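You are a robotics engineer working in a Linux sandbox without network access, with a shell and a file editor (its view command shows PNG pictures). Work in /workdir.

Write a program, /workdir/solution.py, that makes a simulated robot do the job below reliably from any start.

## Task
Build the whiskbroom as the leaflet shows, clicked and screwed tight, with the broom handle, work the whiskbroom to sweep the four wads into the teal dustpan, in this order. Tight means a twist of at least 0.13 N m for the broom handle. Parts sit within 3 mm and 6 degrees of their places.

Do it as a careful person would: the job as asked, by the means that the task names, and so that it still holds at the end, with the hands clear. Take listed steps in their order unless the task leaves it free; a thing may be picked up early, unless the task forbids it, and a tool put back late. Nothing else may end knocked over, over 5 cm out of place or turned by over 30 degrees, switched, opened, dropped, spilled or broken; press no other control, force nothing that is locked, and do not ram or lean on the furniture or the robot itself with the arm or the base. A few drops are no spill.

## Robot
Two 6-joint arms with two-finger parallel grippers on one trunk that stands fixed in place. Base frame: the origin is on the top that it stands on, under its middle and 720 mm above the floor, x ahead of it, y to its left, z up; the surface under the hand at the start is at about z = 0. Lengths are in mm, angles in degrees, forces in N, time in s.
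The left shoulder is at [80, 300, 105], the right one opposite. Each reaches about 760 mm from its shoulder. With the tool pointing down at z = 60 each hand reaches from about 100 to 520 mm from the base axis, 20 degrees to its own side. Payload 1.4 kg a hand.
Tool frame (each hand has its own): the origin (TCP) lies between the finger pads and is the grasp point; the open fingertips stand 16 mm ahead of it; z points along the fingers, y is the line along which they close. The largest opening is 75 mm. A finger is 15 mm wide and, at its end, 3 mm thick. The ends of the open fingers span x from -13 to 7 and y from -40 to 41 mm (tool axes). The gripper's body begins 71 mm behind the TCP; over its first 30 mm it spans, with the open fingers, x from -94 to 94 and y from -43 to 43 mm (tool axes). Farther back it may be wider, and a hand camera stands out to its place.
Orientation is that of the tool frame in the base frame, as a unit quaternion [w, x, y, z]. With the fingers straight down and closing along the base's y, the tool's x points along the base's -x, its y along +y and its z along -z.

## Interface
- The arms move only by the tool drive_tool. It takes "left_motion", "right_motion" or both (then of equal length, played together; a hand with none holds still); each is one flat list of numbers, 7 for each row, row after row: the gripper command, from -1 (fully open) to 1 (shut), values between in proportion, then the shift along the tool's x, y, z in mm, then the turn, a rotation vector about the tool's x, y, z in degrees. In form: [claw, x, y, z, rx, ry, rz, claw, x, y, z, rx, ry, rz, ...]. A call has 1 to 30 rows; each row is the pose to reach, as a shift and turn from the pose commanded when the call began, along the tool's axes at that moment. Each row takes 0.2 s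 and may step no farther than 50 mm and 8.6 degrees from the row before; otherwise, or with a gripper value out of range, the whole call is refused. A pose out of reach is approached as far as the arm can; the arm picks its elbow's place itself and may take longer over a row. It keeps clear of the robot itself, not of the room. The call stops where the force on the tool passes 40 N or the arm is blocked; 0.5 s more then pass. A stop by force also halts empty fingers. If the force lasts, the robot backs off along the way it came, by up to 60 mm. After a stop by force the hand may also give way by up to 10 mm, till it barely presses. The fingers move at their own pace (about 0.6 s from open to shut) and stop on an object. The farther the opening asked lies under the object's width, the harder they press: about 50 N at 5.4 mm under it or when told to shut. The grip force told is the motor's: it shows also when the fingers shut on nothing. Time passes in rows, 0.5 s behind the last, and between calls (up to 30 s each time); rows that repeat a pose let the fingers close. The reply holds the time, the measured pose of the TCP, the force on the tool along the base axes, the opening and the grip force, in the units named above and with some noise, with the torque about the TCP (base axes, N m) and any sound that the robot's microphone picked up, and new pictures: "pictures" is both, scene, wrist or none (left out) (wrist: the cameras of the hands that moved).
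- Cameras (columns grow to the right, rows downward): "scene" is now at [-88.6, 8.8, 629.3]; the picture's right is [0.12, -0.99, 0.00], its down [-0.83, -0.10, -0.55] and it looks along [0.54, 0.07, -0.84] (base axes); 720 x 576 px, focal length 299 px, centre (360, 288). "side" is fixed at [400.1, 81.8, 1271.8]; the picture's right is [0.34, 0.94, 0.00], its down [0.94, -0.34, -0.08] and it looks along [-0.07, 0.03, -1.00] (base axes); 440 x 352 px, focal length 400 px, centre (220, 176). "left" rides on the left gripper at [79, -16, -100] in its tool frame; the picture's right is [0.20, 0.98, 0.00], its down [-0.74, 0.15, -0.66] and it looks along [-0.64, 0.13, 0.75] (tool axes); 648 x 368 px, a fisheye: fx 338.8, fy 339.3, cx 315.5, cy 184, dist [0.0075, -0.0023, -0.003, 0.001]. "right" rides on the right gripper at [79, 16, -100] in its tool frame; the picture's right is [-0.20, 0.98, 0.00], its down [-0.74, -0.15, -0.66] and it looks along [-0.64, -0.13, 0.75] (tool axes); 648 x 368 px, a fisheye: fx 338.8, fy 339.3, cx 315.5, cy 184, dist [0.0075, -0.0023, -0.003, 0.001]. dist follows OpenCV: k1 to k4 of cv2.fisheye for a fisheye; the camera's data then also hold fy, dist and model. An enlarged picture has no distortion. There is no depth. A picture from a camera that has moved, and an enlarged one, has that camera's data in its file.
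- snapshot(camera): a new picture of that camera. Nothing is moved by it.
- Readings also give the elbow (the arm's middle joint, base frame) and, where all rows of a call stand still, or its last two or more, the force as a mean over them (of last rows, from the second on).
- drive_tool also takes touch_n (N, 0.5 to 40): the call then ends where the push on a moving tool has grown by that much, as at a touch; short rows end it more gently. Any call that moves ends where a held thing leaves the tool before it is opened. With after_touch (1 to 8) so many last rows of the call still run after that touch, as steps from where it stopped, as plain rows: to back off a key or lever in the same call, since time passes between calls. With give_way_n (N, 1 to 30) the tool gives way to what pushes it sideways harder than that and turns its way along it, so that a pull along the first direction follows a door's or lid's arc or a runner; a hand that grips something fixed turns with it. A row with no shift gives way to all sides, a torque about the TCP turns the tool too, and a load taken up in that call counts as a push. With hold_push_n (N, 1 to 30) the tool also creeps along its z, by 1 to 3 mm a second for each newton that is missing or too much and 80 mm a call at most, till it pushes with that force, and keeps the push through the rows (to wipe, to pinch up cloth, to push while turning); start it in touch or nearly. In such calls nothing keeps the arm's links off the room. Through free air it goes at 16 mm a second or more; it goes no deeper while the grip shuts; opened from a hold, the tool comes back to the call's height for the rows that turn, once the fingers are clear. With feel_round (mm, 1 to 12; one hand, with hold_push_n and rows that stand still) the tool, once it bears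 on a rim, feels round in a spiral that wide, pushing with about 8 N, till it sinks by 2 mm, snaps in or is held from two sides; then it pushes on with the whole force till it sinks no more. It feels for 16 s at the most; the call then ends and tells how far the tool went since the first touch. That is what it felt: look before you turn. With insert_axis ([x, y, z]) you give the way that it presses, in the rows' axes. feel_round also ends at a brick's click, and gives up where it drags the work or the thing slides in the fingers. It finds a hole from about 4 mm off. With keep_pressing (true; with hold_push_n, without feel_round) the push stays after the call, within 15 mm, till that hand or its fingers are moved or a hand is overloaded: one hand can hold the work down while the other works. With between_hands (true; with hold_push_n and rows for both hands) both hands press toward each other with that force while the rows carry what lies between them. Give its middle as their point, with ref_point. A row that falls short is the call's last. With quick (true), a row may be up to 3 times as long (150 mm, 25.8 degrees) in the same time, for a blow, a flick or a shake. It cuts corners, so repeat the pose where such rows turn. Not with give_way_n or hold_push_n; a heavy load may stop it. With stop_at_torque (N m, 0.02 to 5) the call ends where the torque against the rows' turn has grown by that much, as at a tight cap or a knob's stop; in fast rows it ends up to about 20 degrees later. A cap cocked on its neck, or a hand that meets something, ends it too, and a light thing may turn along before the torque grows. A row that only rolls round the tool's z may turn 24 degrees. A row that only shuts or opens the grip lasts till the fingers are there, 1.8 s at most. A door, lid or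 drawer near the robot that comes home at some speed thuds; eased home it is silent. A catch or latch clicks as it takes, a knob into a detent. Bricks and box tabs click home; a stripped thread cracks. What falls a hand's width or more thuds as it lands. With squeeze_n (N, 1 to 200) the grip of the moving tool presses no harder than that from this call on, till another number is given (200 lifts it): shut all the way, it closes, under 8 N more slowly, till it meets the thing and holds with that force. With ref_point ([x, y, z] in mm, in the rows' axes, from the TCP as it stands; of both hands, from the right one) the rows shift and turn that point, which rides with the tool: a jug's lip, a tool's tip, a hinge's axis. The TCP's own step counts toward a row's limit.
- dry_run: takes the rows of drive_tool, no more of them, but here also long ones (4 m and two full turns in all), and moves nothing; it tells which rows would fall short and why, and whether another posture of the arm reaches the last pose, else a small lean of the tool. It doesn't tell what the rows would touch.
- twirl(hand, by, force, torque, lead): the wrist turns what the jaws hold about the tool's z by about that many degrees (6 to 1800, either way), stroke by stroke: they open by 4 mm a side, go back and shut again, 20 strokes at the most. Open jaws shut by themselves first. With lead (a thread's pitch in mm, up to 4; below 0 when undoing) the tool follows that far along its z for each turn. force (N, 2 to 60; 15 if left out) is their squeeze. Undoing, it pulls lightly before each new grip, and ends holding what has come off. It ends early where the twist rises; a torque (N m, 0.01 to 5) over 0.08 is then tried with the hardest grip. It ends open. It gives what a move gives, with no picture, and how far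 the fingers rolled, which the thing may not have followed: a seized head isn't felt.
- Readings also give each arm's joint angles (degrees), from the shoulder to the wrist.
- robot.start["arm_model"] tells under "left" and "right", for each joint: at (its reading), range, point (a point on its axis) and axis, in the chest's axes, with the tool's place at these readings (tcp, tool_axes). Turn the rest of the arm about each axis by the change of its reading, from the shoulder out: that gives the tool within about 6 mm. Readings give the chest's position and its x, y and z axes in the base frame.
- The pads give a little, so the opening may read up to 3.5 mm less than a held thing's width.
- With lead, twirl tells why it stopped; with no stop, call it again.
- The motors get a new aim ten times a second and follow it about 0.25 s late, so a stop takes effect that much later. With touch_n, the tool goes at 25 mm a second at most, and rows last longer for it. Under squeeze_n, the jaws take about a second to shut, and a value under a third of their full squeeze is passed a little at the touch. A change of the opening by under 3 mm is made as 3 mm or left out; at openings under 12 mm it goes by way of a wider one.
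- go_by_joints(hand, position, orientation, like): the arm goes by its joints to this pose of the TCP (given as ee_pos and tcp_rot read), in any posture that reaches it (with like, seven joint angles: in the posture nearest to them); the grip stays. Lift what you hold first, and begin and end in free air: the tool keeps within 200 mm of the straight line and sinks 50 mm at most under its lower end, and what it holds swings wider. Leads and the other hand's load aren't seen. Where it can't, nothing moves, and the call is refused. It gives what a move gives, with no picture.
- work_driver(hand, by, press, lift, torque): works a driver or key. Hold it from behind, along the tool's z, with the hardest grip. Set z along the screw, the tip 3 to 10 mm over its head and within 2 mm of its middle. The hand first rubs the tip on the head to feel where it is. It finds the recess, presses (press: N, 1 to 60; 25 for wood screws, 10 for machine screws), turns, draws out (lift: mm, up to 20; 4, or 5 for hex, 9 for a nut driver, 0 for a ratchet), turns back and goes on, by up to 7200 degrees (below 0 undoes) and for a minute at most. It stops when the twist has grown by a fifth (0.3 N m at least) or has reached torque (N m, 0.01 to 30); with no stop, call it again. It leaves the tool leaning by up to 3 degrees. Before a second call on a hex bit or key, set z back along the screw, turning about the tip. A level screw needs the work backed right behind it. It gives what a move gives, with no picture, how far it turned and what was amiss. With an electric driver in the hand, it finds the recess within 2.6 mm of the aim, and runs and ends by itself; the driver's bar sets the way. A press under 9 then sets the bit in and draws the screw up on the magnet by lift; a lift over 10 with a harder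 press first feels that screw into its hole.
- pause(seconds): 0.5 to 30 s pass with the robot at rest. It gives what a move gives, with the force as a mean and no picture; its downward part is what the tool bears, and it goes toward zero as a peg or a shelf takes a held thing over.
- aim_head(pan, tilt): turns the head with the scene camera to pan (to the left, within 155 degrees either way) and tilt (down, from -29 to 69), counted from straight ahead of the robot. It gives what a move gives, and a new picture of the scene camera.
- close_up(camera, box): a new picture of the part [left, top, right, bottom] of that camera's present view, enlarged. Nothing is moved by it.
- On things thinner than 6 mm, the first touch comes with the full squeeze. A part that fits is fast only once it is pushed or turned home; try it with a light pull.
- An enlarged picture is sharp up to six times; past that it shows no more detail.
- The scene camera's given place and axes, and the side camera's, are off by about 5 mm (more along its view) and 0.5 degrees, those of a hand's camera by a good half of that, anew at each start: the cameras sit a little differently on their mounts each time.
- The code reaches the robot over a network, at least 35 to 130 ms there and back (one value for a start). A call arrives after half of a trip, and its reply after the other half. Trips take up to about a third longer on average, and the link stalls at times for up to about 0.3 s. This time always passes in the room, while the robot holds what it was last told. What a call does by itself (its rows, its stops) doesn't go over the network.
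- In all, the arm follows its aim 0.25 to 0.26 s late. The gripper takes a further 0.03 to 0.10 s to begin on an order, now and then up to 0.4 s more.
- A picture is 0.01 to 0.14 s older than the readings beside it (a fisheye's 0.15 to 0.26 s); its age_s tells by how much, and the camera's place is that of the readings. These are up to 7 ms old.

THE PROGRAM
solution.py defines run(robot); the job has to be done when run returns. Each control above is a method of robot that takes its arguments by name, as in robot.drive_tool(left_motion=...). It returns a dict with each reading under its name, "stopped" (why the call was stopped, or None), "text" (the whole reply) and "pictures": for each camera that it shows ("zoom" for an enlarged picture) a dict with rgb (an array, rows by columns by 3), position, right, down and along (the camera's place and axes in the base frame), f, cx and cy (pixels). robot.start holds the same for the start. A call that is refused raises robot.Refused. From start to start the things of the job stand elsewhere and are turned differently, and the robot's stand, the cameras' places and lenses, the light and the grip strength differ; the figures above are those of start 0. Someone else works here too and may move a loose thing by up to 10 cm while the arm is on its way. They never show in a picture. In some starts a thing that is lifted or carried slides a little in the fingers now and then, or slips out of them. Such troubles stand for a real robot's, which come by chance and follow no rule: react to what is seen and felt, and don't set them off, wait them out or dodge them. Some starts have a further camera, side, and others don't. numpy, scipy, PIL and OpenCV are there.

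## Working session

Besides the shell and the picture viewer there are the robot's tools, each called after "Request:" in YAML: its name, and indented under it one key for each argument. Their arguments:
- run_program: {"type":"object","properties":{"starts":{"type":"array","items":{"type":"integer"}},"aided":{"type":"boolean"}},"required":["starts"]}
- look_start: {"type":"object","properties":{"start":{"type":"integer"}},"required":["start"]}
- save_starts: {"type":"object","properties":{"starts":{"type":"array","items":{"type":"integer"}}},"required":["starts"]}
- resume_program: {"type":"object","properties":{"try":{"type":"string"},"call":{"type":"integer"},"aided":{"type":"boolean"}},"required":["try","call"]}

Start 0 reads:
t: 0.0
left_ee_pos: [399.7, 296.6, 130.3]
left_tcp_rot: [0.004, -0.004, 1.0, -0.003]
left_force: [-1.0, 0.3, -0.3]
left_moment: [-0.04, -0.01, 0.02]
left_width: 75.0
left_grasp_force: 0.0
left_joint angles: [0.3, 24.8, 0.0, 73.1, 81.7, 89.6, 0.7]
left_elbow: [191.1, 299.0, 345.1]
right_ee_pos: [399.3, -296.5, 131.0]
right_tcp_rot: [0.004, 0.004, 1.0, 0.005]
right_force: [-1.4, 0.6, -0.3]
right_moment: [0.01, -0.02, 0.0]
right_width: 75.0
right_grasp_force: 0.0
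right_joint angles: [0.2, 24.8, 0.0, 72.9, 81.8, 89.4, 0.8]
right_elbow: [190.8, -299.0, 345.1]
chest position: [-0.0, 0.1, 104.8]
chest axes: [[1.0, 0.0, 0.0], [0.0, 1.0, 0.0], [0.0, 0.0, 1.0]]
head pan, tilt: [7.0, 56.9]
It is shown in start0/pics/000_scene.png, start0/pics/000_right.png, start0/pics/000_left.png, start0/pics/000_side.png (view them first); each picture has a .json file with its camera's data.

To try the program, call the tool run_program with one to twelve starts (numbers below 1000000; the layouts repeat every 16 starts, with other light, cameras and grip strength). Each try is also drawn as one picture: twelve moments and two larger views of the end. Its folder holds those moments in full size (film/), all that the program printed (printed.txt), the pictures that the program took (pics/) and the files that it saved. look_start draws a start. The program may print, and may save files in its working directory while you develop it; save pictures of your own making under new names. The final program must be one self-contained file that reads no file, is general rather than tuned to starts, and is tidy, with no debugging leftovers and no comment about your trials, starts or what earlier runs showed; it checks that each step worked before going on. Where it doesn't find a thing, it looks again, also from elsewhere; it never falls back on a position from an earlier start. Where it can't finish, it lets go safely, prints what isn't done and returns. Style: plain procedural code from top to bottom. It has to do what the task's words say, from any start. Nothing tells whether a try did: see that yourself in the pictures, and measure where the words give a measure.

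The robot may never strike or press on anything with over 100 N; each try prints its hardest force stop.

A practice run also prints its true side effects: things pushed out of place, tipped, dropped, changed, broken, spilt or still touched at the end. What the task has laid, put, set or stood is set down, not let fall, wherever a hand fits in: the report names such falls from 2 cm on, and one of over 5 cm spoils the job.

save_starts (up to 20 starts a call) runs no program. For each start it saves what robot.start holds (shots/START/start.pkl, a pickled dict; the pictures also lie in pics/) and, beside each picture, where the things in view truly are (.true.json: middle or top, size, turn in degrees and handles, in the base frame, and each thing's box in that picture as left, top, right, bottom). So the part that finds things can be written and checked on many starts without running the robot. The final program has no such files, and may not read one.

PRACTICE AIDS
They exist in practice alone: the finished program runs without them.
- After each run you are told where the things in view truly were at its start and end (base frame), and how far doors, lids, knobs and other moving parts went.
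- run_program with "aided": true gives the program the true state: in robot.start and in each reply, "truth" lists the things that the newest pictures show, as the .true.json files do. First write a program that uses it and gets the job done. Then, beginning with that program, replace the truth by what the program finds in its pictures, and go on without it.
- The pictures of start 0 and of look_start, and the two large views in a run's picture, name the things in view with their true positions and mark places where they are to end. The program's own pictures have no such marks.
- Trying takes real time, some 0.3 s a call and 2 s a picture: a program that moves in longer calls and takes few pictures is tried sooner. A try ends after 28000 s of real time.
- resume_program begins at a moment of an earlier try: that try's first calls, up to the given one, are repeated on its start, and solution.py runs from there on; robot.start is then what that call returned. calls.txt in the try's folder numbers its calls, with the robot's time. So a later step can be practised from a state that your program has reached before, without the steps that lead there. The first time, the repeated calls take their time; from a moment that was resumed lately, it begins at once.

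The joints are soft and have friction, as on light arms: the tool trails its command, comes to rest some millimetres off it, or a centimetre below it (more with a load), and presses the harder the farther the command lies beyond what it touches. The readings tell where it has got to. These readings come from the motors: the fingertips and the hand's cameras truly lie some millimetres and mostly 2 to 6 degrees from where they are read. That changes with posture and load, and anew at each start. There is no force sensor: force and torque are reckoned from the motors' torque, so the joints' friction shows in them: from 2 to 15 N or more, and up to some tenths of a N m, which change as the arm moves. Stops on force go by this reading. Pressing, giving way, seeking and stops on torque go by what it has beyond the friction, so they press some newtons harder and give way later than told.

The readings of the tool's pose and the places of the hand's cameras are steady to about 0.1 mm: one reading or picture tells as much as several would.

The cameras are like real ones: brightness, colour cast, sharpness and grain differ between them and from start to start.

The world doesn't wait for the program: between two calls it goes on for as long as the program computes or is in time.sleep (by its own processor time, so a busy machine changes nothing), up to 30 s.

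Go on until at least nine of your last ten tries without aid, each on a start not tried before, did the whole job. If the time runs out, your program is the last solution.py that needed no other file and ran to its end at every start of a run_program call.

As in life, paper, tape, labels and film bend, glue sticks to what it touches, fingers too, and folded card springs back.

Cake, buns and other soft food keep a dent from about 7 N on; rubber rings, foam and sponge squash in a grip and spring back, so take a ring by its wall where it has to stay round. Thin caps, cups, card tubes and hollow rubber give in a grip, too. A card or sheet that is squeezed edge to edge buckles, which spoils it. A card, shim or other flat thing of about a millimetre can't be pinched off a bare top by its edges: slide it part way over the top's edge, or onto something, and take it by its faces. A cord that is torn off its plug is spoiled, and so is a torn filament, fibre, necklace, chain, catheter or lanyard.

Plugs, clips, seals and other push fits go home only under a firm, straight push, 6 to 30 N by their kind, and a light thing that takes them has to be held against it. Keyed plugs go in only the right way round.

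```bash
cd /workdir; ls -laR . | head -50; cat start0/pics/*.json; nproc; free -g; python3 -V; pip list 2>/dev/null
```

```text
.:
total 16
drwxr-xr-x  4 agent agent 4096 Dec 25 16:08 .
drwxr-xr-x 22 root  root  4096 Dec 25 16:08 ..
drwxr-xr-x  2 agent agent 4096 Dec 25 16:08 pics
drwxr-xr-x  3 agent agent 4096 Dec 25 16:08 start0

./pics:
total 8
drwxr-xr-x 2 agent agent 4096 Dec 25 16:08 .
drwxr-xr-x 4 agent agent 4096 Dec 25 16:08 ..

./start0:
total 12
drwxr-xr-x 3 agent agent 4096 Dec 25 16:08 .
drwxr-xr-x 4 agent agent 4096 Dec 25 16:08 ..
drwxr-xr-x 2 agent agent 4096 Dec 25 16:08 pics

./start0/pics:
total 1536
drwxr-xr-x 2 agent agent   4096 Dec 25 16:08 .
drwxr-xr-x 3 agent agent   4096 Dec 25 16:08 ..
-rw-r--r-- 1 agent agent    268 Jan  1  1970 000_left.json
-rw-r--r-- 1 agent agent 361833 Jan  1  1970 000_left.png
-rw-r--r-- 1 agent agent    272 Jan  1  1970 000_right.json
-rw-r--r-- 1 agent agent 317396 Jan  1  1970 000_right.png
-rw-r--r-- 1 agent agent    193 Jan  1  1970 000_scene.json
-rw-r--r-- 1 agent agent 591453 Jan  1  1970 000_scene.png
-rw-r--r-- 1 agent agent    193 Jan  1  1970 000_side.json
-rw-r--r-- 1 agent agent 267513 Jan  1  1970 000_side.png
{"position": [320.6, 280.8, 230.9], "right": [-0.2104, 0.9776, -0.01], "down": [0.7313, 0.1642, 0.662], "along": [0.6488, 0.1319, -0.7494], "f": 338.8, "cx": 315.5, "cy": 184.0, "fy": 339.3, "dist": [0.0075, -0.0023, -0.003, 0.001], "model": "fisheye", "age_s": 0.173}{"position": [320.1, -280.4, 230.6], "right": [0.2119, 0.9773, 0.0104], "down": [0.7317, -0.1656, 0.6611], "along": [0.6478, -0.1325, -0.7502], "f": 338.8, "cx": 315.5, "cy": 184.0, "fy": 339.3, "dist": [0.0075, -0.0023, -0.003, 0.001], "model": "fisheye", "age_s": 0.225}{"position": [-88.6, 8.8, 629.3], "right": [0.1219, -0.9925, 0.0],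 "down": [-0.8314, -0.1021, -0.5461], "along": [0.5421, 0.0666, -0.8377], "f": 298.6, "cx": 360.0, "cy": 288.0, "age_s": 0.038}{"position": [400.1, 81.8, 1271.8], "right": [0.3436, 0.9391, 0.0], "down": [0.9362, -0.3426, -0.0788], "along": [-0.074, 0.0271, -0.9969], "f": 400.3, "cx": 220.0, "cy": 176.0, "age_s": 0.033}2
               total        used        free      shared  buff/cache   available
Mem:               3           0           3           0           0           3
Swap:              0           0           0
Python 3.13.15
```

View /workdir/start0/pics/000_scene.png

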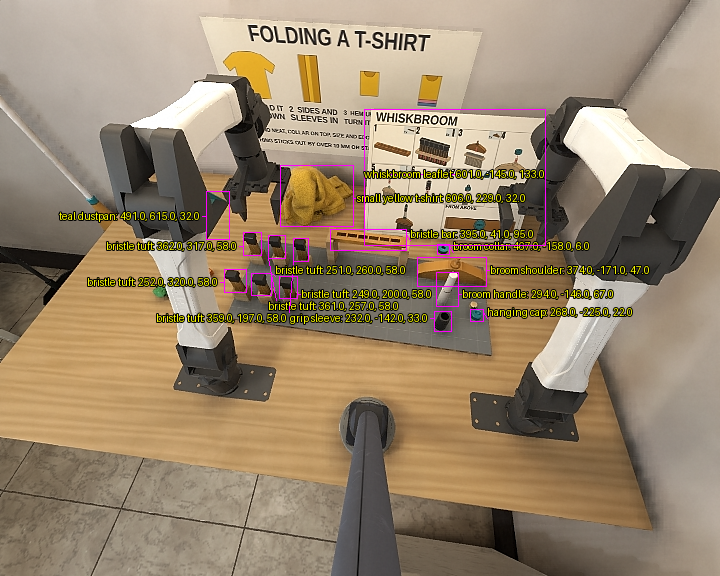

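View /workdir/start0/pics/000_right.png

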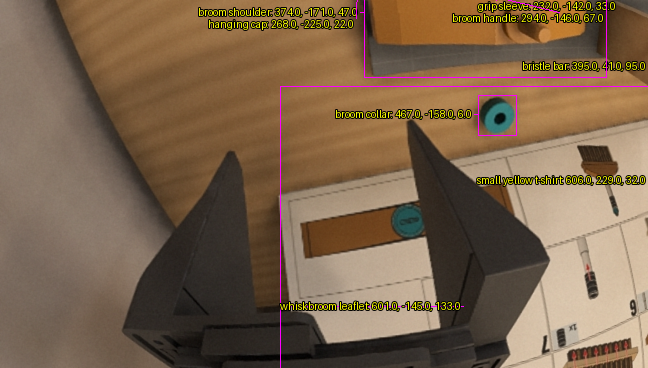

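View /workdir/start0/pics/000_left.png

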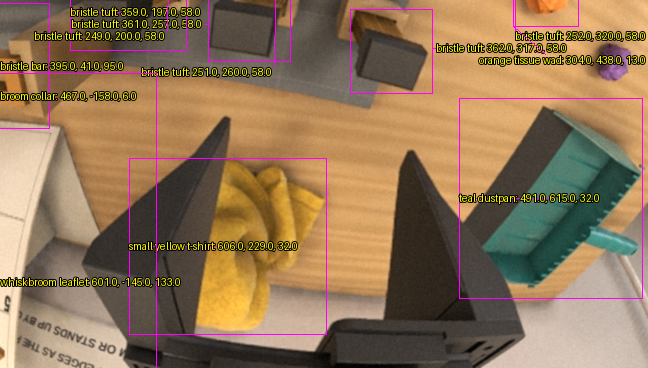

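View /workdir/start0/pics/000_side.png

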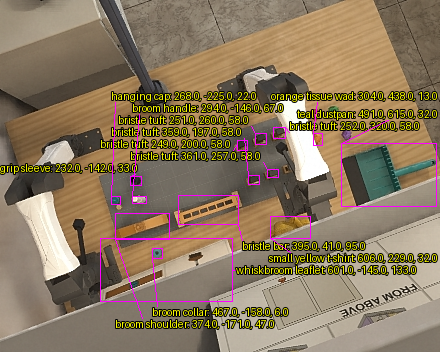

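Request:
save_starts:
  starts: [0,1,2,3,4,5,6,7,8,9,10,11,12,13,14,15]

```text
shots/0: start.pkl, pics/000_scene.true.json, pics/000_right.true.json, pics/000_left.true.json, pics/000_side.true.json
shots/1: start.pkl, pics/000_scene.true.json, pics/000_right.true.json, pics/000_left.true.json, pics/000_side.true.json
shots/2: start.pkl, pics/000_scene.true.json, pics/000_right.true.json, pics/000_left.true.json, pics/000_side.true.json
shots/3: start.pkl, pics/000_scene.true.json, pics/000_right.true.json, pics/000_left.true.json, pics/000_side.true.json
shots/4: start.pkl, pics/000_scene.true.json, pics/000_right.true.json, pics/000_left.true.json, pics/000_side.true.json
shots/5: start.pkl, pics/000_scene.true.json, pics/000_right.true.json, pics/000_left.true.json, pics/000_side.true.json
shots/6: start.pkl, pics/000_scene.true.json, pics/000_right.true.json, pics/000_left.true.json, pics/000_side.true.json
shots/7: start.pkl, pics/000_scene.true.json, pics/000_right.true.json, pics/000_left.true.json, pics/000_side.true.json
shots/8: start.pkl, pics/000_scene.true.json, pics/000_right.true.json, pics/000_left.true.json, pics/000_side.true.json
shots/9: start.pkl, pics/000_scene.true.json, pics/000_right.true.json, pics/000_left.true.json, pics/000_side.true.json
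shots/10: start.pkl, pics/000_scene.true.json, pics/000_right.true.json, pics/000_left.true.json, pics/000_side.true.json
shots/11: start.pkl, pics/000_scene.true.json, pics/000_right.true.json, pics/000_left.true.json, pics/000_side.true.json
shots/12: start.pkl, pics/000_scene.true.json, pics/000_right.true.json, pics/000_left.true.json, pics/000_side.true.json
shots/13: start.pkl, pics/000_scene.true.json, pics/000_right.true.json, pics/000_left.true.json, pics/000_side.true.json
shots/14: start.pkl, pics/000_scene.true.json, pics/000_right.true.json, pics/000_left.true.json, pics/000_side.true.json
shots/15: start.pkl, pics/000_scene.true.json, pics/000_right.true.json, pics/000_left.true.json, pics/000_side.true.json
```

```bash
cd /workdir; cat > solution.py <<'E'
def run(robot):
    print({k:(v if k!='pictures' else list(v)) for k,v in robot.start.items()})
    r=robot.close_up(camera='scene',box=[360,100,560,260])
    print(r['text'])
    r=robot.close_up(camera='scene',box=[360,105,460,185])
    r=robot.close_up(camera='scene',box=[450,105,550,185])
    r=robot.close_up(camera='scene',box=[360,170,460,250])
    r=robot.close_up(camera='scene',box=[450,170,550,250])
    r=robot.close_up(camera='scene',box=[215,220,335,316])
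    r=robot.close_up(camera='scene',box=[315,210,435,306])
    r=robot.close_up(camera='scene',box=[400,240,520,336])
E
python3 -c "import numpy,scipy,cv2,PIL;print(numpy.__version__,scipy.__version__,cv2.__version__,PIL.__version__)"; python3 -c "import torch" ; python3 -c "import sklearn"; python3 -c "import matplotlib"; which gcc cc g++
```

```text
2.3.5 1.16.1 4.12.0 12.3.0Traceback (most recent call last):
  File "<string>", line 1, in <module>
    import torch
ModuleNotFoundError: No module named 'torch'
Traceback (most recent call last):
  File "<string>", line 1, in <module>
    import sklearn
ModuleNotFoundError: No module named 'sklearn'
Traceback (most recent call last):
  File "<string>", line 1, in <module>
    import matplotlib
ModuleNotFoundError: No module named 'matplotlib'
which: no gcc in (/usr/local/sbin:/usr/local/bin:/usr/sbin:/usr/bin:/sbin:/bin)
which: no cc in (/usr/local/sbin:/usr/local/bin:/usr/sbin:/usr/bin:/sbin:/bin)
which: no g++ in (/usr/local/sbin:/usr/local/bin:/usr/sbin:/usr/bin:/sbin:/bin)
```

Request:
run_program:
  starts: [0]
  aided: true

```text
start 0: the program ran to its end; ended at 1 s after 8 calls; force stops 0; side effects: none; picture: runs/002_start0/film.png
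truly, at the start (base frame, mm): bristle bar middle [395.0, 41.0, 95.0], turned -92.0 degrees; broom collar middle [467.0, -158.0, 6.0], turned -95.0 degrees; grip sleeve middle [232.0, -142.0, 33.0], turned 127.0 degrees; bristle tuft middle [362.0, 317.0, 58.0], turned -92.0 degrees; bristle tuft middle [361.0, 257.0, 58.0], turned -92.0 degrees; bristle tuft middle [359.0, 197.0, 58.0], turned -92.0 degrees; bristle tuft middle [252.0, 320.0, 58.0], turned -92.0 degrees; bristle tuft middle [251.0, 260.0, 58.0], turned -92.0 degrees; bristle tuft middle [249.0, 200.0, 58.0], turned -92.0 degrees; broom shoulder middle [374.0, -171.0, 47.0], turned -92.0 degrees; broom handle middle [294.0, -146.0, 67.0], turned -92.0 degrees; hanging cap middle [268.0, -225.0, 22.0], turned 65.0 degrees; teal dustpan middle [491.0, 615.0, 32.0], turned -93.0 degrees; orange tissue wad middle [304.0, 438.0, 13.0], turned 167.0 degrees; small yellow t-shirt middle [606.0, 229.0, 32.0], its own corners (two of the hem, then the upper outer ends) [[527.0, 225.0, 1.0], [599.0, 233.0, 1.0], [655.0, 131.0, 1.0], [551.0, 306.0, 1.0]], the middle of its top edge [690.0, 206.0, 5.0], 21% lying open; whiskbroom leaflet middle [601.0, -145.0, 133.0], turned -88.0 degrees
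truly, at the end (base frame, mm): bristle bar middle [395.0, 41.0, 95.0], turned -92.0 degrees; broom collar middle [467.0, -158.0, 6.0], turned -95.0 degrees; grip sleeve middle [232.0, -142.0, 33.0], turned 127.0 degrees; bristle tuft middle [362.0, 317.0, 58.0], turned -92.0 degrees; bristle tuft middle [361.0, 257.0, 58.0], turned -92.0 degrees; bristle tuft middle [359.0, 197.0, 58.0], turned -92.0 degrees; bristle tuft middle [252.0, 320.0, 58.0], turned -92.0 degrees; bristle tuft middle [251.0, 260.0, 58.0], turned -92.0 degrees; bristle tuft middle [249.0, 200.0, 58.0], turned -92.0 degrees; broom shoulder middle [374.0, -171.0, 47.0], turned -92.0 degrees; broom handle middle [294.0, -146.0, 67.0], turned -92.0 degrees; hanging cap middle [268.0, -225.0, 22.0], turned 65.0 degrees; teal dustpan middle [491.0, 615.0, 32.0], turned -93.0 degrees; orange tissue wad middle [304.0, 438.0, 13.0], turned 167.0 degrees; small yellow t-shirt middle [606.0, 229.0, 32.0], its own corners (two of the hem, then the upper outer ends) [[527.0, 225.0, 1.0], [599.0, 233.0, 1.0], [655.0, 131.0, 1.0], [551.0, 306.0, 1.0]], the middle of its top edge [690.0, 206.0, 5.0], 21% lying open; whiskbroom leaflet middle [601.0, -145.0, 133.0], turned -88.0 degrees
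0, 21.0, 115.0], 'yaw': -92.0, 'tilt': 0, 'foot_top_z': [9.0, 124.0]}, {'name': 'hanging cap', 'centre': [268.0, -225.0, 22.0], 'size': [25.0, 25.0, 26.0], 'yaw': 65.0, 'tilt': 0, 'foot_top_z': [9.0, 35.0]}, {'name': 'teal dustpan', 'centre': [491.0, 615.0, 32.0], 'size': [260.0, 190.0, 64.0], 'yaw': -93.0, 'tilt': 0, 'foot_top_z': [0.0, 64.0], 'handles': [[495.0, 692.0, 49.0]]}, {'name': 'orange tissue wad', 'centre': [304.0, 438.0, 13.0], 'size': [36.0, 31.0, 27.0], 'yaw': 167.0, 'tilt': 21, 'foot_top_z': [-8.0, 34.0]}, {'name': 'small yellow t-shirt', 'centre': [606.0, 229.0, 32.0], 'corners': [[535.0, 329.0, 3.0], [505.0, 280.0, 4.0], [653.0, 112.0, 8.0], [705.0, 195.0, 2.0]], 'top_z': 111.0, 'own_corners': [[527.0, 225.0, 1.0], [599.0, 233.0, 1.0], [655.0, 131.0, 1.0], [551.0, 306.0, 1.0]], 'lies_open': 0.21, 'neck': [690.0, 206.0, 5.0]}, {'name': 'whiskbroom leaflet', 'centre': [601.0, -145.0, 133.0], 'size': [420.0, 193.0, 265.0], 'yaw': -88.0, 'tilt': 0, 'foot_top_z': [0.0, 265.0]}], 'pictures': ['scene', 'right', 'left', 'side'], 'arm_model': {'left': {'at': [0.29, 24.76, 0.0, 73.06, 81.66, 89.57, 0.73], 'range': [[-148.0, 173.0], [-88.0, 118.0], [0.0, 0.0], [2.0, 175.0], [-88.0, 88.0], [2.0, 178.0], [-118.0, 118.0]], 'point': [[60.0, 300.0, -40.9], [80.0, 299.9, 0.0], [80.0, 299.9, 0.0], [190.6, 299.3, 239.8], [441.5, 298.0, 265.8], [481.6, 297.9, 192.2], [442.4, 297.8, 156.5]], 'axis': [[0.0, 0.0, -1.0], [0.0051, 1.0, 0.0], [0.0, 0.0, 0.0], [0.0051, 1.0, 0.0], [0.0051, 1.0, 0.0], [0.9999, -0.0051, 0.0089], [-0.0089, 0.0075, 0.9999]], 'slides': [False, False, False, False, False, False, False], 'tcp': [399.6, 296.5, 25.2], 'tool_axes': [[-0.9999, -0.0077, -0.0088], [-0.0077, 0.9999, -0.0076], [0.0089, -0.0075, -0.9999]]}, 'right': {'at': [0.23, 24.77, 0.0, 72.95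, 81.82, 89.43, 0.75], 'range': [[-148.0, 173.0], [-88.0, 118.0], [0.0, 0.0], [2.0, 175.0], [-88.0, 88.0], [2.0, 178.0], [-118.0, 118.0]], 'point': [[60.0, -300.0, -40.9], [80.0, -299.9, 0.0], [80.0, -299.9, 0.0], [190.6, -299.4, 239.8], [441.4, -298.4, 266.3], [481.5, -298.3, 192.6], [442.3, -298.1, 157.0]], 'axis': [[0.0, 0.0, 1.0], [-0.004, 1.0, 0.0], [0.0, 0.0, 0.0], [-0.004, 1.0, 0.0], [-0.004, 1.0, 0.0], [-1.0, -0.004, -0.0081], [0.0081, 0.0099, -0.9999]], 'slides': [False, False, False, False, False, False, False], 'tcp': [399.4, -296.4, 25.7], 'tool_axes': [[-0.9999, 0.0091, -0.008], [0.009, 0.9999, 0.01], [0.0081, 0.0099, -0.9999]]}}}
3.60 times; it has an f, cx and cy of its own
```

```bash
cd /workdir; ls -R runs/002_start0; cat runs/002_start0/calls.txt; head -c 3500 runs/002_start0/printed.txt; echo; cat shots/0/pics/000_scene.true.json
```

```text
runs/002_start0:
calls.txt
film
film.png
pics
printed.txt
solution.py

runs/002_start0/film:
00_0s.png
01_0s.png
02_0s.png
03_0s.png
04_0s.png
05_0s.png
06_1s.png
07_1s.png
08_1s.png
09_1s.png
10_1s.png
11_1s.png

runs/002_start0/pics:
000_left.json
000_left.png
000_right.json
000_right.png
000_scene.json
000_scene.png
000_side.json
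000_side.png
001_zoom.json
001_zoom.png
002_zoom.json
002_zoom.png
003_zoom.json
003_zoom.png
004_zoom.json
004_zoom.png
005_zoom.json
005_zoom.png
006_zoom.json
006_zoom.png
007_zoom.json
007_zoom.png
008_zoom.json
008_zoom.png
1 0.1 s close_up
2 0.2 s close_up
3 0.3 s close_up
4 0.4 s close_up
5 0.5 s close_up
6 0.6 s close_up
7 0.7 s close_up
8 0.8 s close_up
{'stopped': None, 'text': 't: 0.0\nleft_ee_pos: [399.7, 296.6, 130.3]\nleft_tcp_rot: [0.004, -0.004, 1.0, -0.003]\nleft_force: [-1.0, 0.3, -0.3]\nleft_moment: [-0.04, -0.01, 0.02]\nleft_width: 75.0\nleft_grasp_force: 0.0\nleft_joint angles: [0.3, 24.8, 0.0, 73.1, 81.7, 89.6, 0.7]\nleft_elbow: [191.1, 299.0, 345.1]\nright_ee_pos: [399.3, -296.5, 131.0]\nright_tcp_rot: [0.004, 0.004, 1.0, 0.005]\nright_force: [-1.4, 0.6, -0.3]\nright_moment: [0.01, -0.02, 0.0]\nright_width: 75.0\nright_grasp_force: 0.0\nright_joint angles: [0.2, 24.8, 0.0, 72.9, 81.8, 89.4, 0.8]\nright_elbow: [190.8, -299.0, 345.1]\nchest position: [-0.0, 0.1, 104.8]\nchest axes: [[1.0, 0.0, 0.0], [0.0, 1.0, 0.0], [0.0, 0.0, 1.0]]\nhead pan, tilt: [7.0, 56.9]', 't': 0.0, 'left_ee_pos': [399.7, 296.6, 130.3], 'left_tcp_rot': [0.004, -0.004, 1.0, -0.003], 'left_force': [-1.0, 0.3, -0.3], 'left_moment': [-0.04, -0.01, 0.02], 'left_width': 75.0, 'left_grasp_force': 0.0, 'left_joint angles': [0.3, 24.8, 0.0, 73.1, 81.7, 89.6, 0.7], 'left_elbow': [191.1, 299.0, 345.1], 'right_ee_pos': [399.3, -296.5, 131.0], 'right_tcp_rot': [0.004, 0.004, 1.0, 0.005], 'right_force': [-1.4, 0.6, -0.3], 'right_moment': [0.01, -0.02, 0.0], 'right_width': 75.0, 'right_grasp_force': 0.0, 'right_joint angles': [0.2, 24.8, 0.0, 72.9, 81.8, 89.4, 0.8], 'right_elbow': [190.8, -299.0, 345.1], 'chest position': [-0.0, 0.1, 104.8], 'chest axes': [[1.0, 0.0, 0.0], [0.0, 1.0, 0.0], [0.0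, 0.0, 1.0]], 'head pan, tilt': [7.0, 56.9], 'truth': [{'name': 'bristle bar', 'centre': [395.0, 41.0, 95.0], 'size': [176.0, 30.0, 12.0], 'yaw': -92.0, 'tilt': 0, 'foot_top_z': [89.0, 101.0]}, {'name': 'broom collar', 'centre': [467.0, -158.0, 6.0], 'size': [29.0, 29.0, 12.0], 'yaw': -95.0, 'tilt': 0, 'foot_top_z': [0.0, 12.0]}, {'name': 'grip sleeve', 'centre': [232.0, -142.0, 33.0], 'size': [25.0, 25.0, 47.0], 'yaw': 127.0, 'tilt': 0, 'foot_top_z': [9.0, 56.0]}, {'name': 'bristle tuft', 'centre': [362.0, 317.0, 58.0], 'size': [24.0, 18.0, 97.0], 'yaw': -92.0, 'tilt': 0, 'foot_top_z': [9.0, 106.0]}, {'name': 'bristle tuft', 'centre': [361.0, 257.0, 58.0], 'size': [24.0, 18.0, 97.0], 'yaw': -92.0, 'tilt': 0, 'foot_top_z': [9.0, 106.0]}, {'name': 'bristle tuft', 'centre': [359.0, 197.0, 58.0], 'size': [24.0, 18.0, 97.0], 'yaw': -92.0, 'tilt': 0, 'foot_top_z': [9.0, 106.0]}, {'name': 'bristle tuft', 'centre': [252.0, 320.0, 58.0], 'size': [24.0, 18.0, 97.0], 'yaw': -92.0, 'tilt': 0, 'foot_top_z': [9.0, 106.0]}, {'name': 'bristle tuft', 'centre': [251.0, 260.0, 58.0], 'size': [24.0, 18.0, 97.0], 'yaw': -92.0, 'tilt': 0, 'foot_top_z': [9.0, 106.0]}, {'name': 'bristle tuft', 'centre': [249.0, 200.0, 58.0], 'size': [24.0, 18.0, 97.0], 'yaw': -92.0, 'tilt': 0, 'foot_top_z': [9.0, 106.0]}, {'name': 'broom shoulder', 'centre': [374.0, -171.0, 47.0], 'size': [166.0, 30.0, 76.0], 'yaw': -92.0, 'tilt': 0, 'foot_top_z': [9.0, 85.0]}, {'name': 'broom handle', 'centre': [294.0, -146.0, 67.0], 'size': [21.0, 21.0, 115.0], 'yaw': -92.0, 'tilt': 0, 'foot_top_z': [9.0, 124.0]}, {'name': 'hanging cap', 'centre': [268.0, -225.0, 22.0], 'size': [25.0, 25.0, 26.0], 'yaw': 65.0, 'tilt': 0, 'foot_top_z': [9.0, 35.0]}, {'name': 'teal dustpan', 'centre': [491.0, 615.0, 32.0], 'size': [260.0, 190.0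, 64.0], 'yaw': -93.0, 'tilt': 0, 'foot_top_z': [0.0, 64.0], 'handles': [[495.0, 692.0, 49.0]]}, {'name': 'orange tissue wad', 'centre': [304.0, 438.0, 13.0], 'size': [36.0, 31.0, 27.0], 'yaw': 167.0, 'tilt': 21, 'foot_top_z': [-8.0, 34.0]}, {'name': 'small y
{"time_s": 0.0, "things": [{"name": "bristle bar", "centre": [395.0, 41.0, 95.0], "size": [176.0, 30.0, 12.0], "yaw": -92.0, "tilt": 0, "foot_top_z": [89.0, 101.0], "box": [330, 229, 406, 250]}, {"name": "broom collar", "centre": [467.0, -158.0, 6.0], "size": [29.0, 29.0, 12.0], "yaw": -95.0, "tilt": 0, "foot_top_z": [0.0, 12.0], "box": [437, 244, 449, 254]}, {"name": "grip sleeve", "centre": [232.0, -142.0, 33.0], "size": [25.0, 25.0, 47.0], "yaw": 127.0, "tilt": 0, "foot_top_z": [9.0, 56.0], "box": [434, 311, 451, 331]}, {"name": "bristle tuft", "centre": [362.0, 317.0, 58.0], "size": [24.0, 18.0, 97.0], "yaw": -92.0, "tilt": 0, "foot_top_z": [9.0, 106.0], "box": [243, 232, 261, 255]}, {"name": "bristle tuft", "centre": [361.0, 257.0, 58.0], "size": [24.0, 18.0, 97.0], "yaw": -92.0, "tilt": 0, "foot_top_z": [9.0, 106.0], "box": [268, 235, 285, 258]}, {"name": "bristle tuft", "centre": [359.0, 197.0, 58.0], "size": [24.0, 18.0, 97.0], "yaw": -92.0, "tilt": 0, "foot_top_z": [9.0, 106.0], "box": [293, 238, 308, 261]}, {"name": "bristle tuft", "centre": [252.0, 320.0, 58.0], "size": [24.0, 18.0, 97.0], "yaw": -92.0, "tilt": 0, "foot_top_z": [9.0, 106.0], "box": [224, 269, 246, 292]}, {"name": "bristle tuft", "centre": [251.0, 260.0, 58.0], "size": [24.0, 18.0, 97.0], "yaw": -92.0, "tilt": 0, "foot_top_z": [9.0, 106.0], "box": [251, 273, 271, 295]}, {"name": "bristle tuft", "centre": [249.0, 200.0, 58.0], "size": [24.0, 18.0, 97.0], "yaw": -92.0, "tilt": 0, "foot_top_z": [9.0, 106.0], "box": [279, 276, 297, 298]}, {"name":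 "broom shoulder", "centre": [374.0, -171.0, 47.0], "size": [166.0, 30.0, 76.0], "yaw": -92.0, "tilt": 0, "foot_top_z": [9.0, 85.0], "box": [417, 257, 486, 286]}, {"name": "broom handle", "centre": [294.0, -146.0, 67.0], "size": [21.0, 21.0, 115.0], "yaw": -92.0, "tilt": 0, "foot_top_z": [9.0, 124.0], "box": [436, 272, 458, 306]}, {"name": "hanging cap", "centre": [268.0, -225.0, 22.0], "size": [25.0, 25.0, 26.0], "yaw": 65.0, "tilt": 0, "foot_top_z": [9.0, 35.0], "box": [470, 309, 483, 321]}, {"name": "teal dustpan", "centre": [491.0, 615.0, 32.0], "size": [260.0, 190.0, 64.0], "yaw": -93.0, "tilt": 0, "foot_top_z": [0.0, 64.0], "handles": [[495.0, 692.0, 49.0]], "box": [206, 191, 229, 239]}, {"name": "orange tissue wad", "centre": [304.0, 438.0, 13.0], "size": [36.0, 31.0, 27.0], "yaw": 167.0, "tilt": 21, "foot_top_z": [-8.0, 34.0]}, {"name": "small yellow t-shirt", "centre": [606.0, 229.0, 32.0], "corners": [[535.0, 329.0, 3.0], [505.0, 280.0, 4.0], [653.0, 112.0, 8.0], [705.0, 195.0, 2.0]], "top_z": 111.0, "own_corners": [[527.0, 225.0, 1.0], [599.0, 233.0, 1.0], [655.0, 131.0, 1.0], [551.0, 306.0, 1.0]], "lies_open": 0.21, "neck": [690.0, 206.0, 5.0], "box": [280, 165, 353, 226]}, {"name": "whiskbroom leaflet", "centre": [601.0, -145.0, 133.0], "size": [420.0, 193.0, 265.0], "yaw": -88.0, "tilt": 0, "foot_top_z": [0.0, 265.0], "box": [364, 109, 545, 245]}]}
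```

View /workdir/runs/002_start0/pics/001_zoom.png

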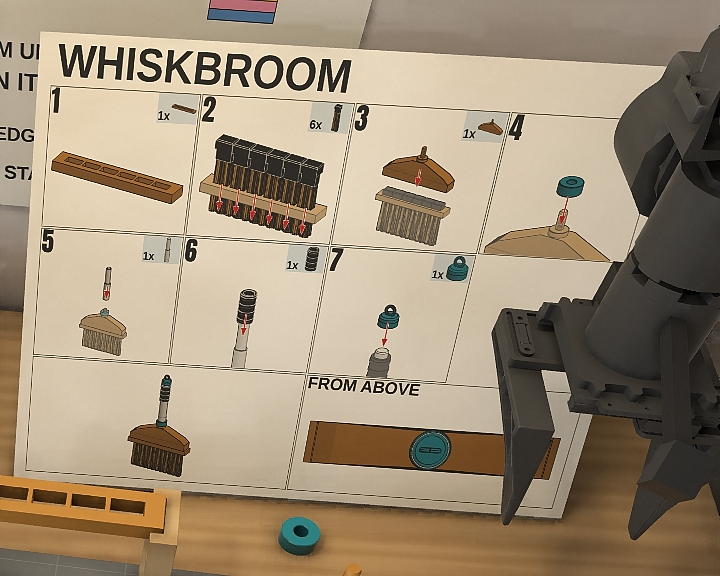

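View /workdir/runs/002_start0/pics/002_zoom.png

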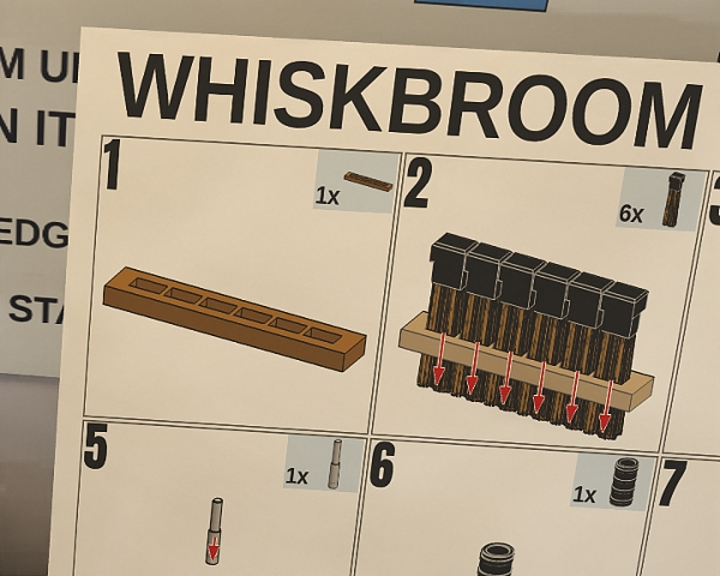

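View /workdir/runs/002_start0/pics/006_zoom.png

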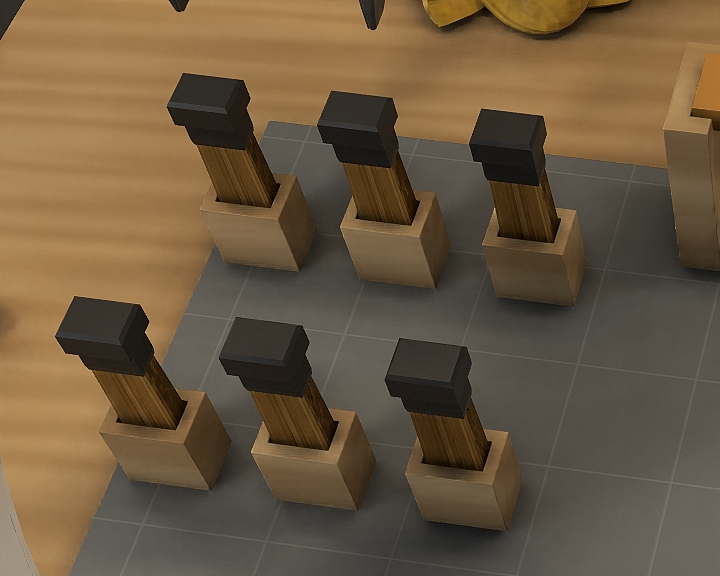

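View /workdir/runs/002_start0/pics/007_zoom.png

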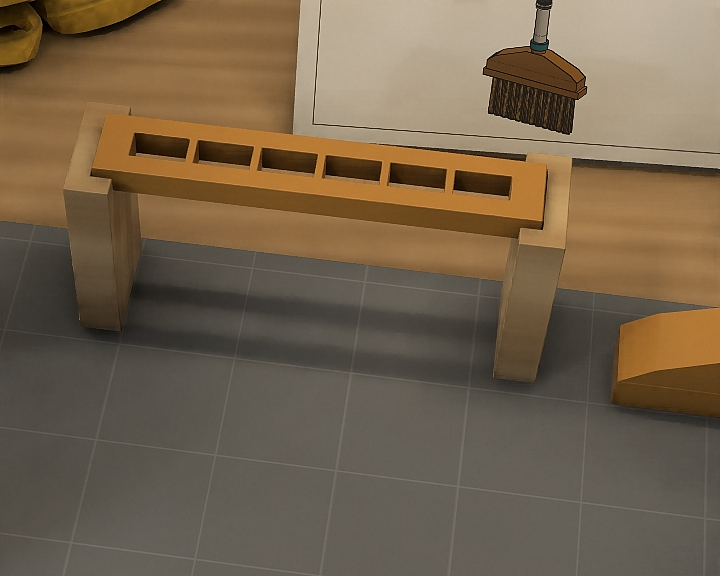

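View /workdir/runs/002_start0/pics/008_zoom.png

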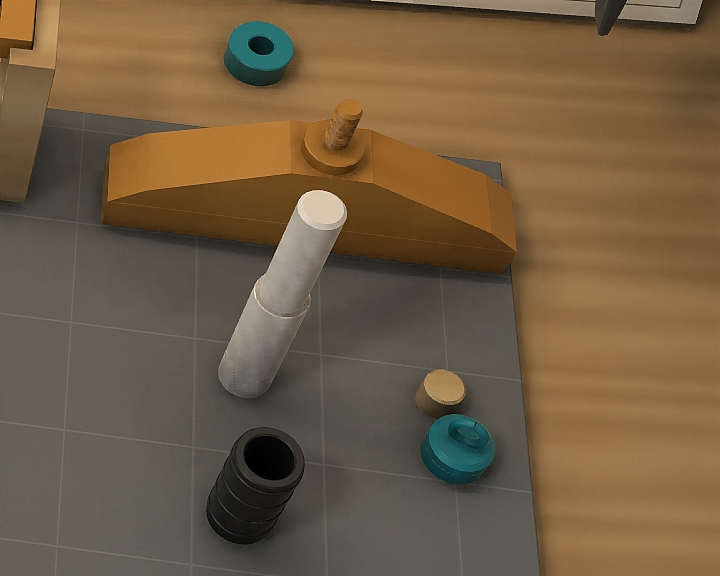

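```bash
cd /workdir; mkdir -p dev v; cat > dev/ov.py <<'E'
import pickle,json,numpy as np,cv2,glob
ims=[]
for s in range(16):
    d=pickle.load(open(f'shots/{s}/start.pkl','rb'))
    print('==',s,list(d['pictures']),d['head pan, tilt'],d['left_ee_pos'],d['right_ee_pos'],d['chest position'], d['pictures']['scene']['position'],d['pictures']['scene']['f'])
    seen={}
    for f in glob.glob(f'shots/{s}/pics/*.true.json'):
        for t in json.load(open(f))['things']:
            seen[(t['name'],tuple(t['centre']))]=t
    for k in sorted(seen):
        t=seen[k]; print('   ',t['name'],t['centre'],t.get('size'),t.get('yaw'),t.get('tilt'))
    ims.append(d['pictures']['scene']['rgb'][...,::-1])
for i in range(4):
    a=np.vstack([np.hstack(ims[4*i:4*i+2]),np.hstack(ims[4*i+2:4*i+4])])
    cv2.imwrite(f'v/ov{i}.png',a)
E
python3 dev/ov.py
```

```text
== 0 ['scene', 'right', 'left', 'side'] [7.0, 56.9] [399.7, 296.6, 130.3] [399.3, -296.5, 131.0] [-0.0, 0.1, 104.8] [-88.6   8.8 629.3] 298.6
    bristle bar [395.0, 41.0, 95.0] [176.0, 30.0, 12.0] -92.0 0
    bristle tuft [249.0, 200.0, 58.0] [24.0, 18.0, 97.0] -92.0 0
    bristle tuft [251.0, 260.0, 58.0] [24.0, 18.0, 97.0] -92.0 0
    bristle tuft [252.0, 320.0, 58.0] [24.0, 18.0, 97.0] -92.0 0
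    bristle tuft [359.0, 197.0, 58.0] [24.0, 18.0, 97.0] -92.0 0
    bristle tuft [361.0, 257.0, 58.0] [24.0, 18.0, 97.0] -92.0 0
    bristle tuft [362.0, 317.0, 58.0] [24.0, 18.0, 97.0] -92.0 0
    broom collar [467.0, -158.0, 6.0] [29.0, 29.0, 12.0] -95.0 0
    broom handle [294.0, -146.0, 67.0] [21.0, 21.0, 115.0] -92.0 0
    broom shoulder [374.0, -171.0, 47.0] [166.0, 30.0, 76.0] -92.0 0
    grip sleeve [232.0, -142.0, 33.0] [25.0, 25.0, 47.0] 127.0 0
    hanging cap [268.0, -225.0, 22.0] [25.0, 25.0, 26.0] 65.0 0
    orange tissue wad [304.0, 438.0, 13.0] [36.0, 31.0, 27.0] 167.0 21
    small yellow t-shirt [606.0, 229.0, 32.0] None None None
    teal dustpan [491.0, 615.0, 32.0] [260.0, 190.0, 64.0] -93.0 0
    whiskbroom leaflet [601.0, -145.0, 133.0] [420.0, 193.0, 265.0] -88.0 0Traceback (most recent call last):
  File "/workdir/dev/ov.py", line 5, in <module>
    print('==',s,list(d['pictures']),d['head pan, tilt'],d['left_ee_pos'],d['right_ee_pos'],d['chest position'], d['pictures']['scene']['position'],d['pictures']['scene']['f'])
                                     ~^^^^^^^^^^^^^^^^^^
KeyError: 'head pan, tilt'
```

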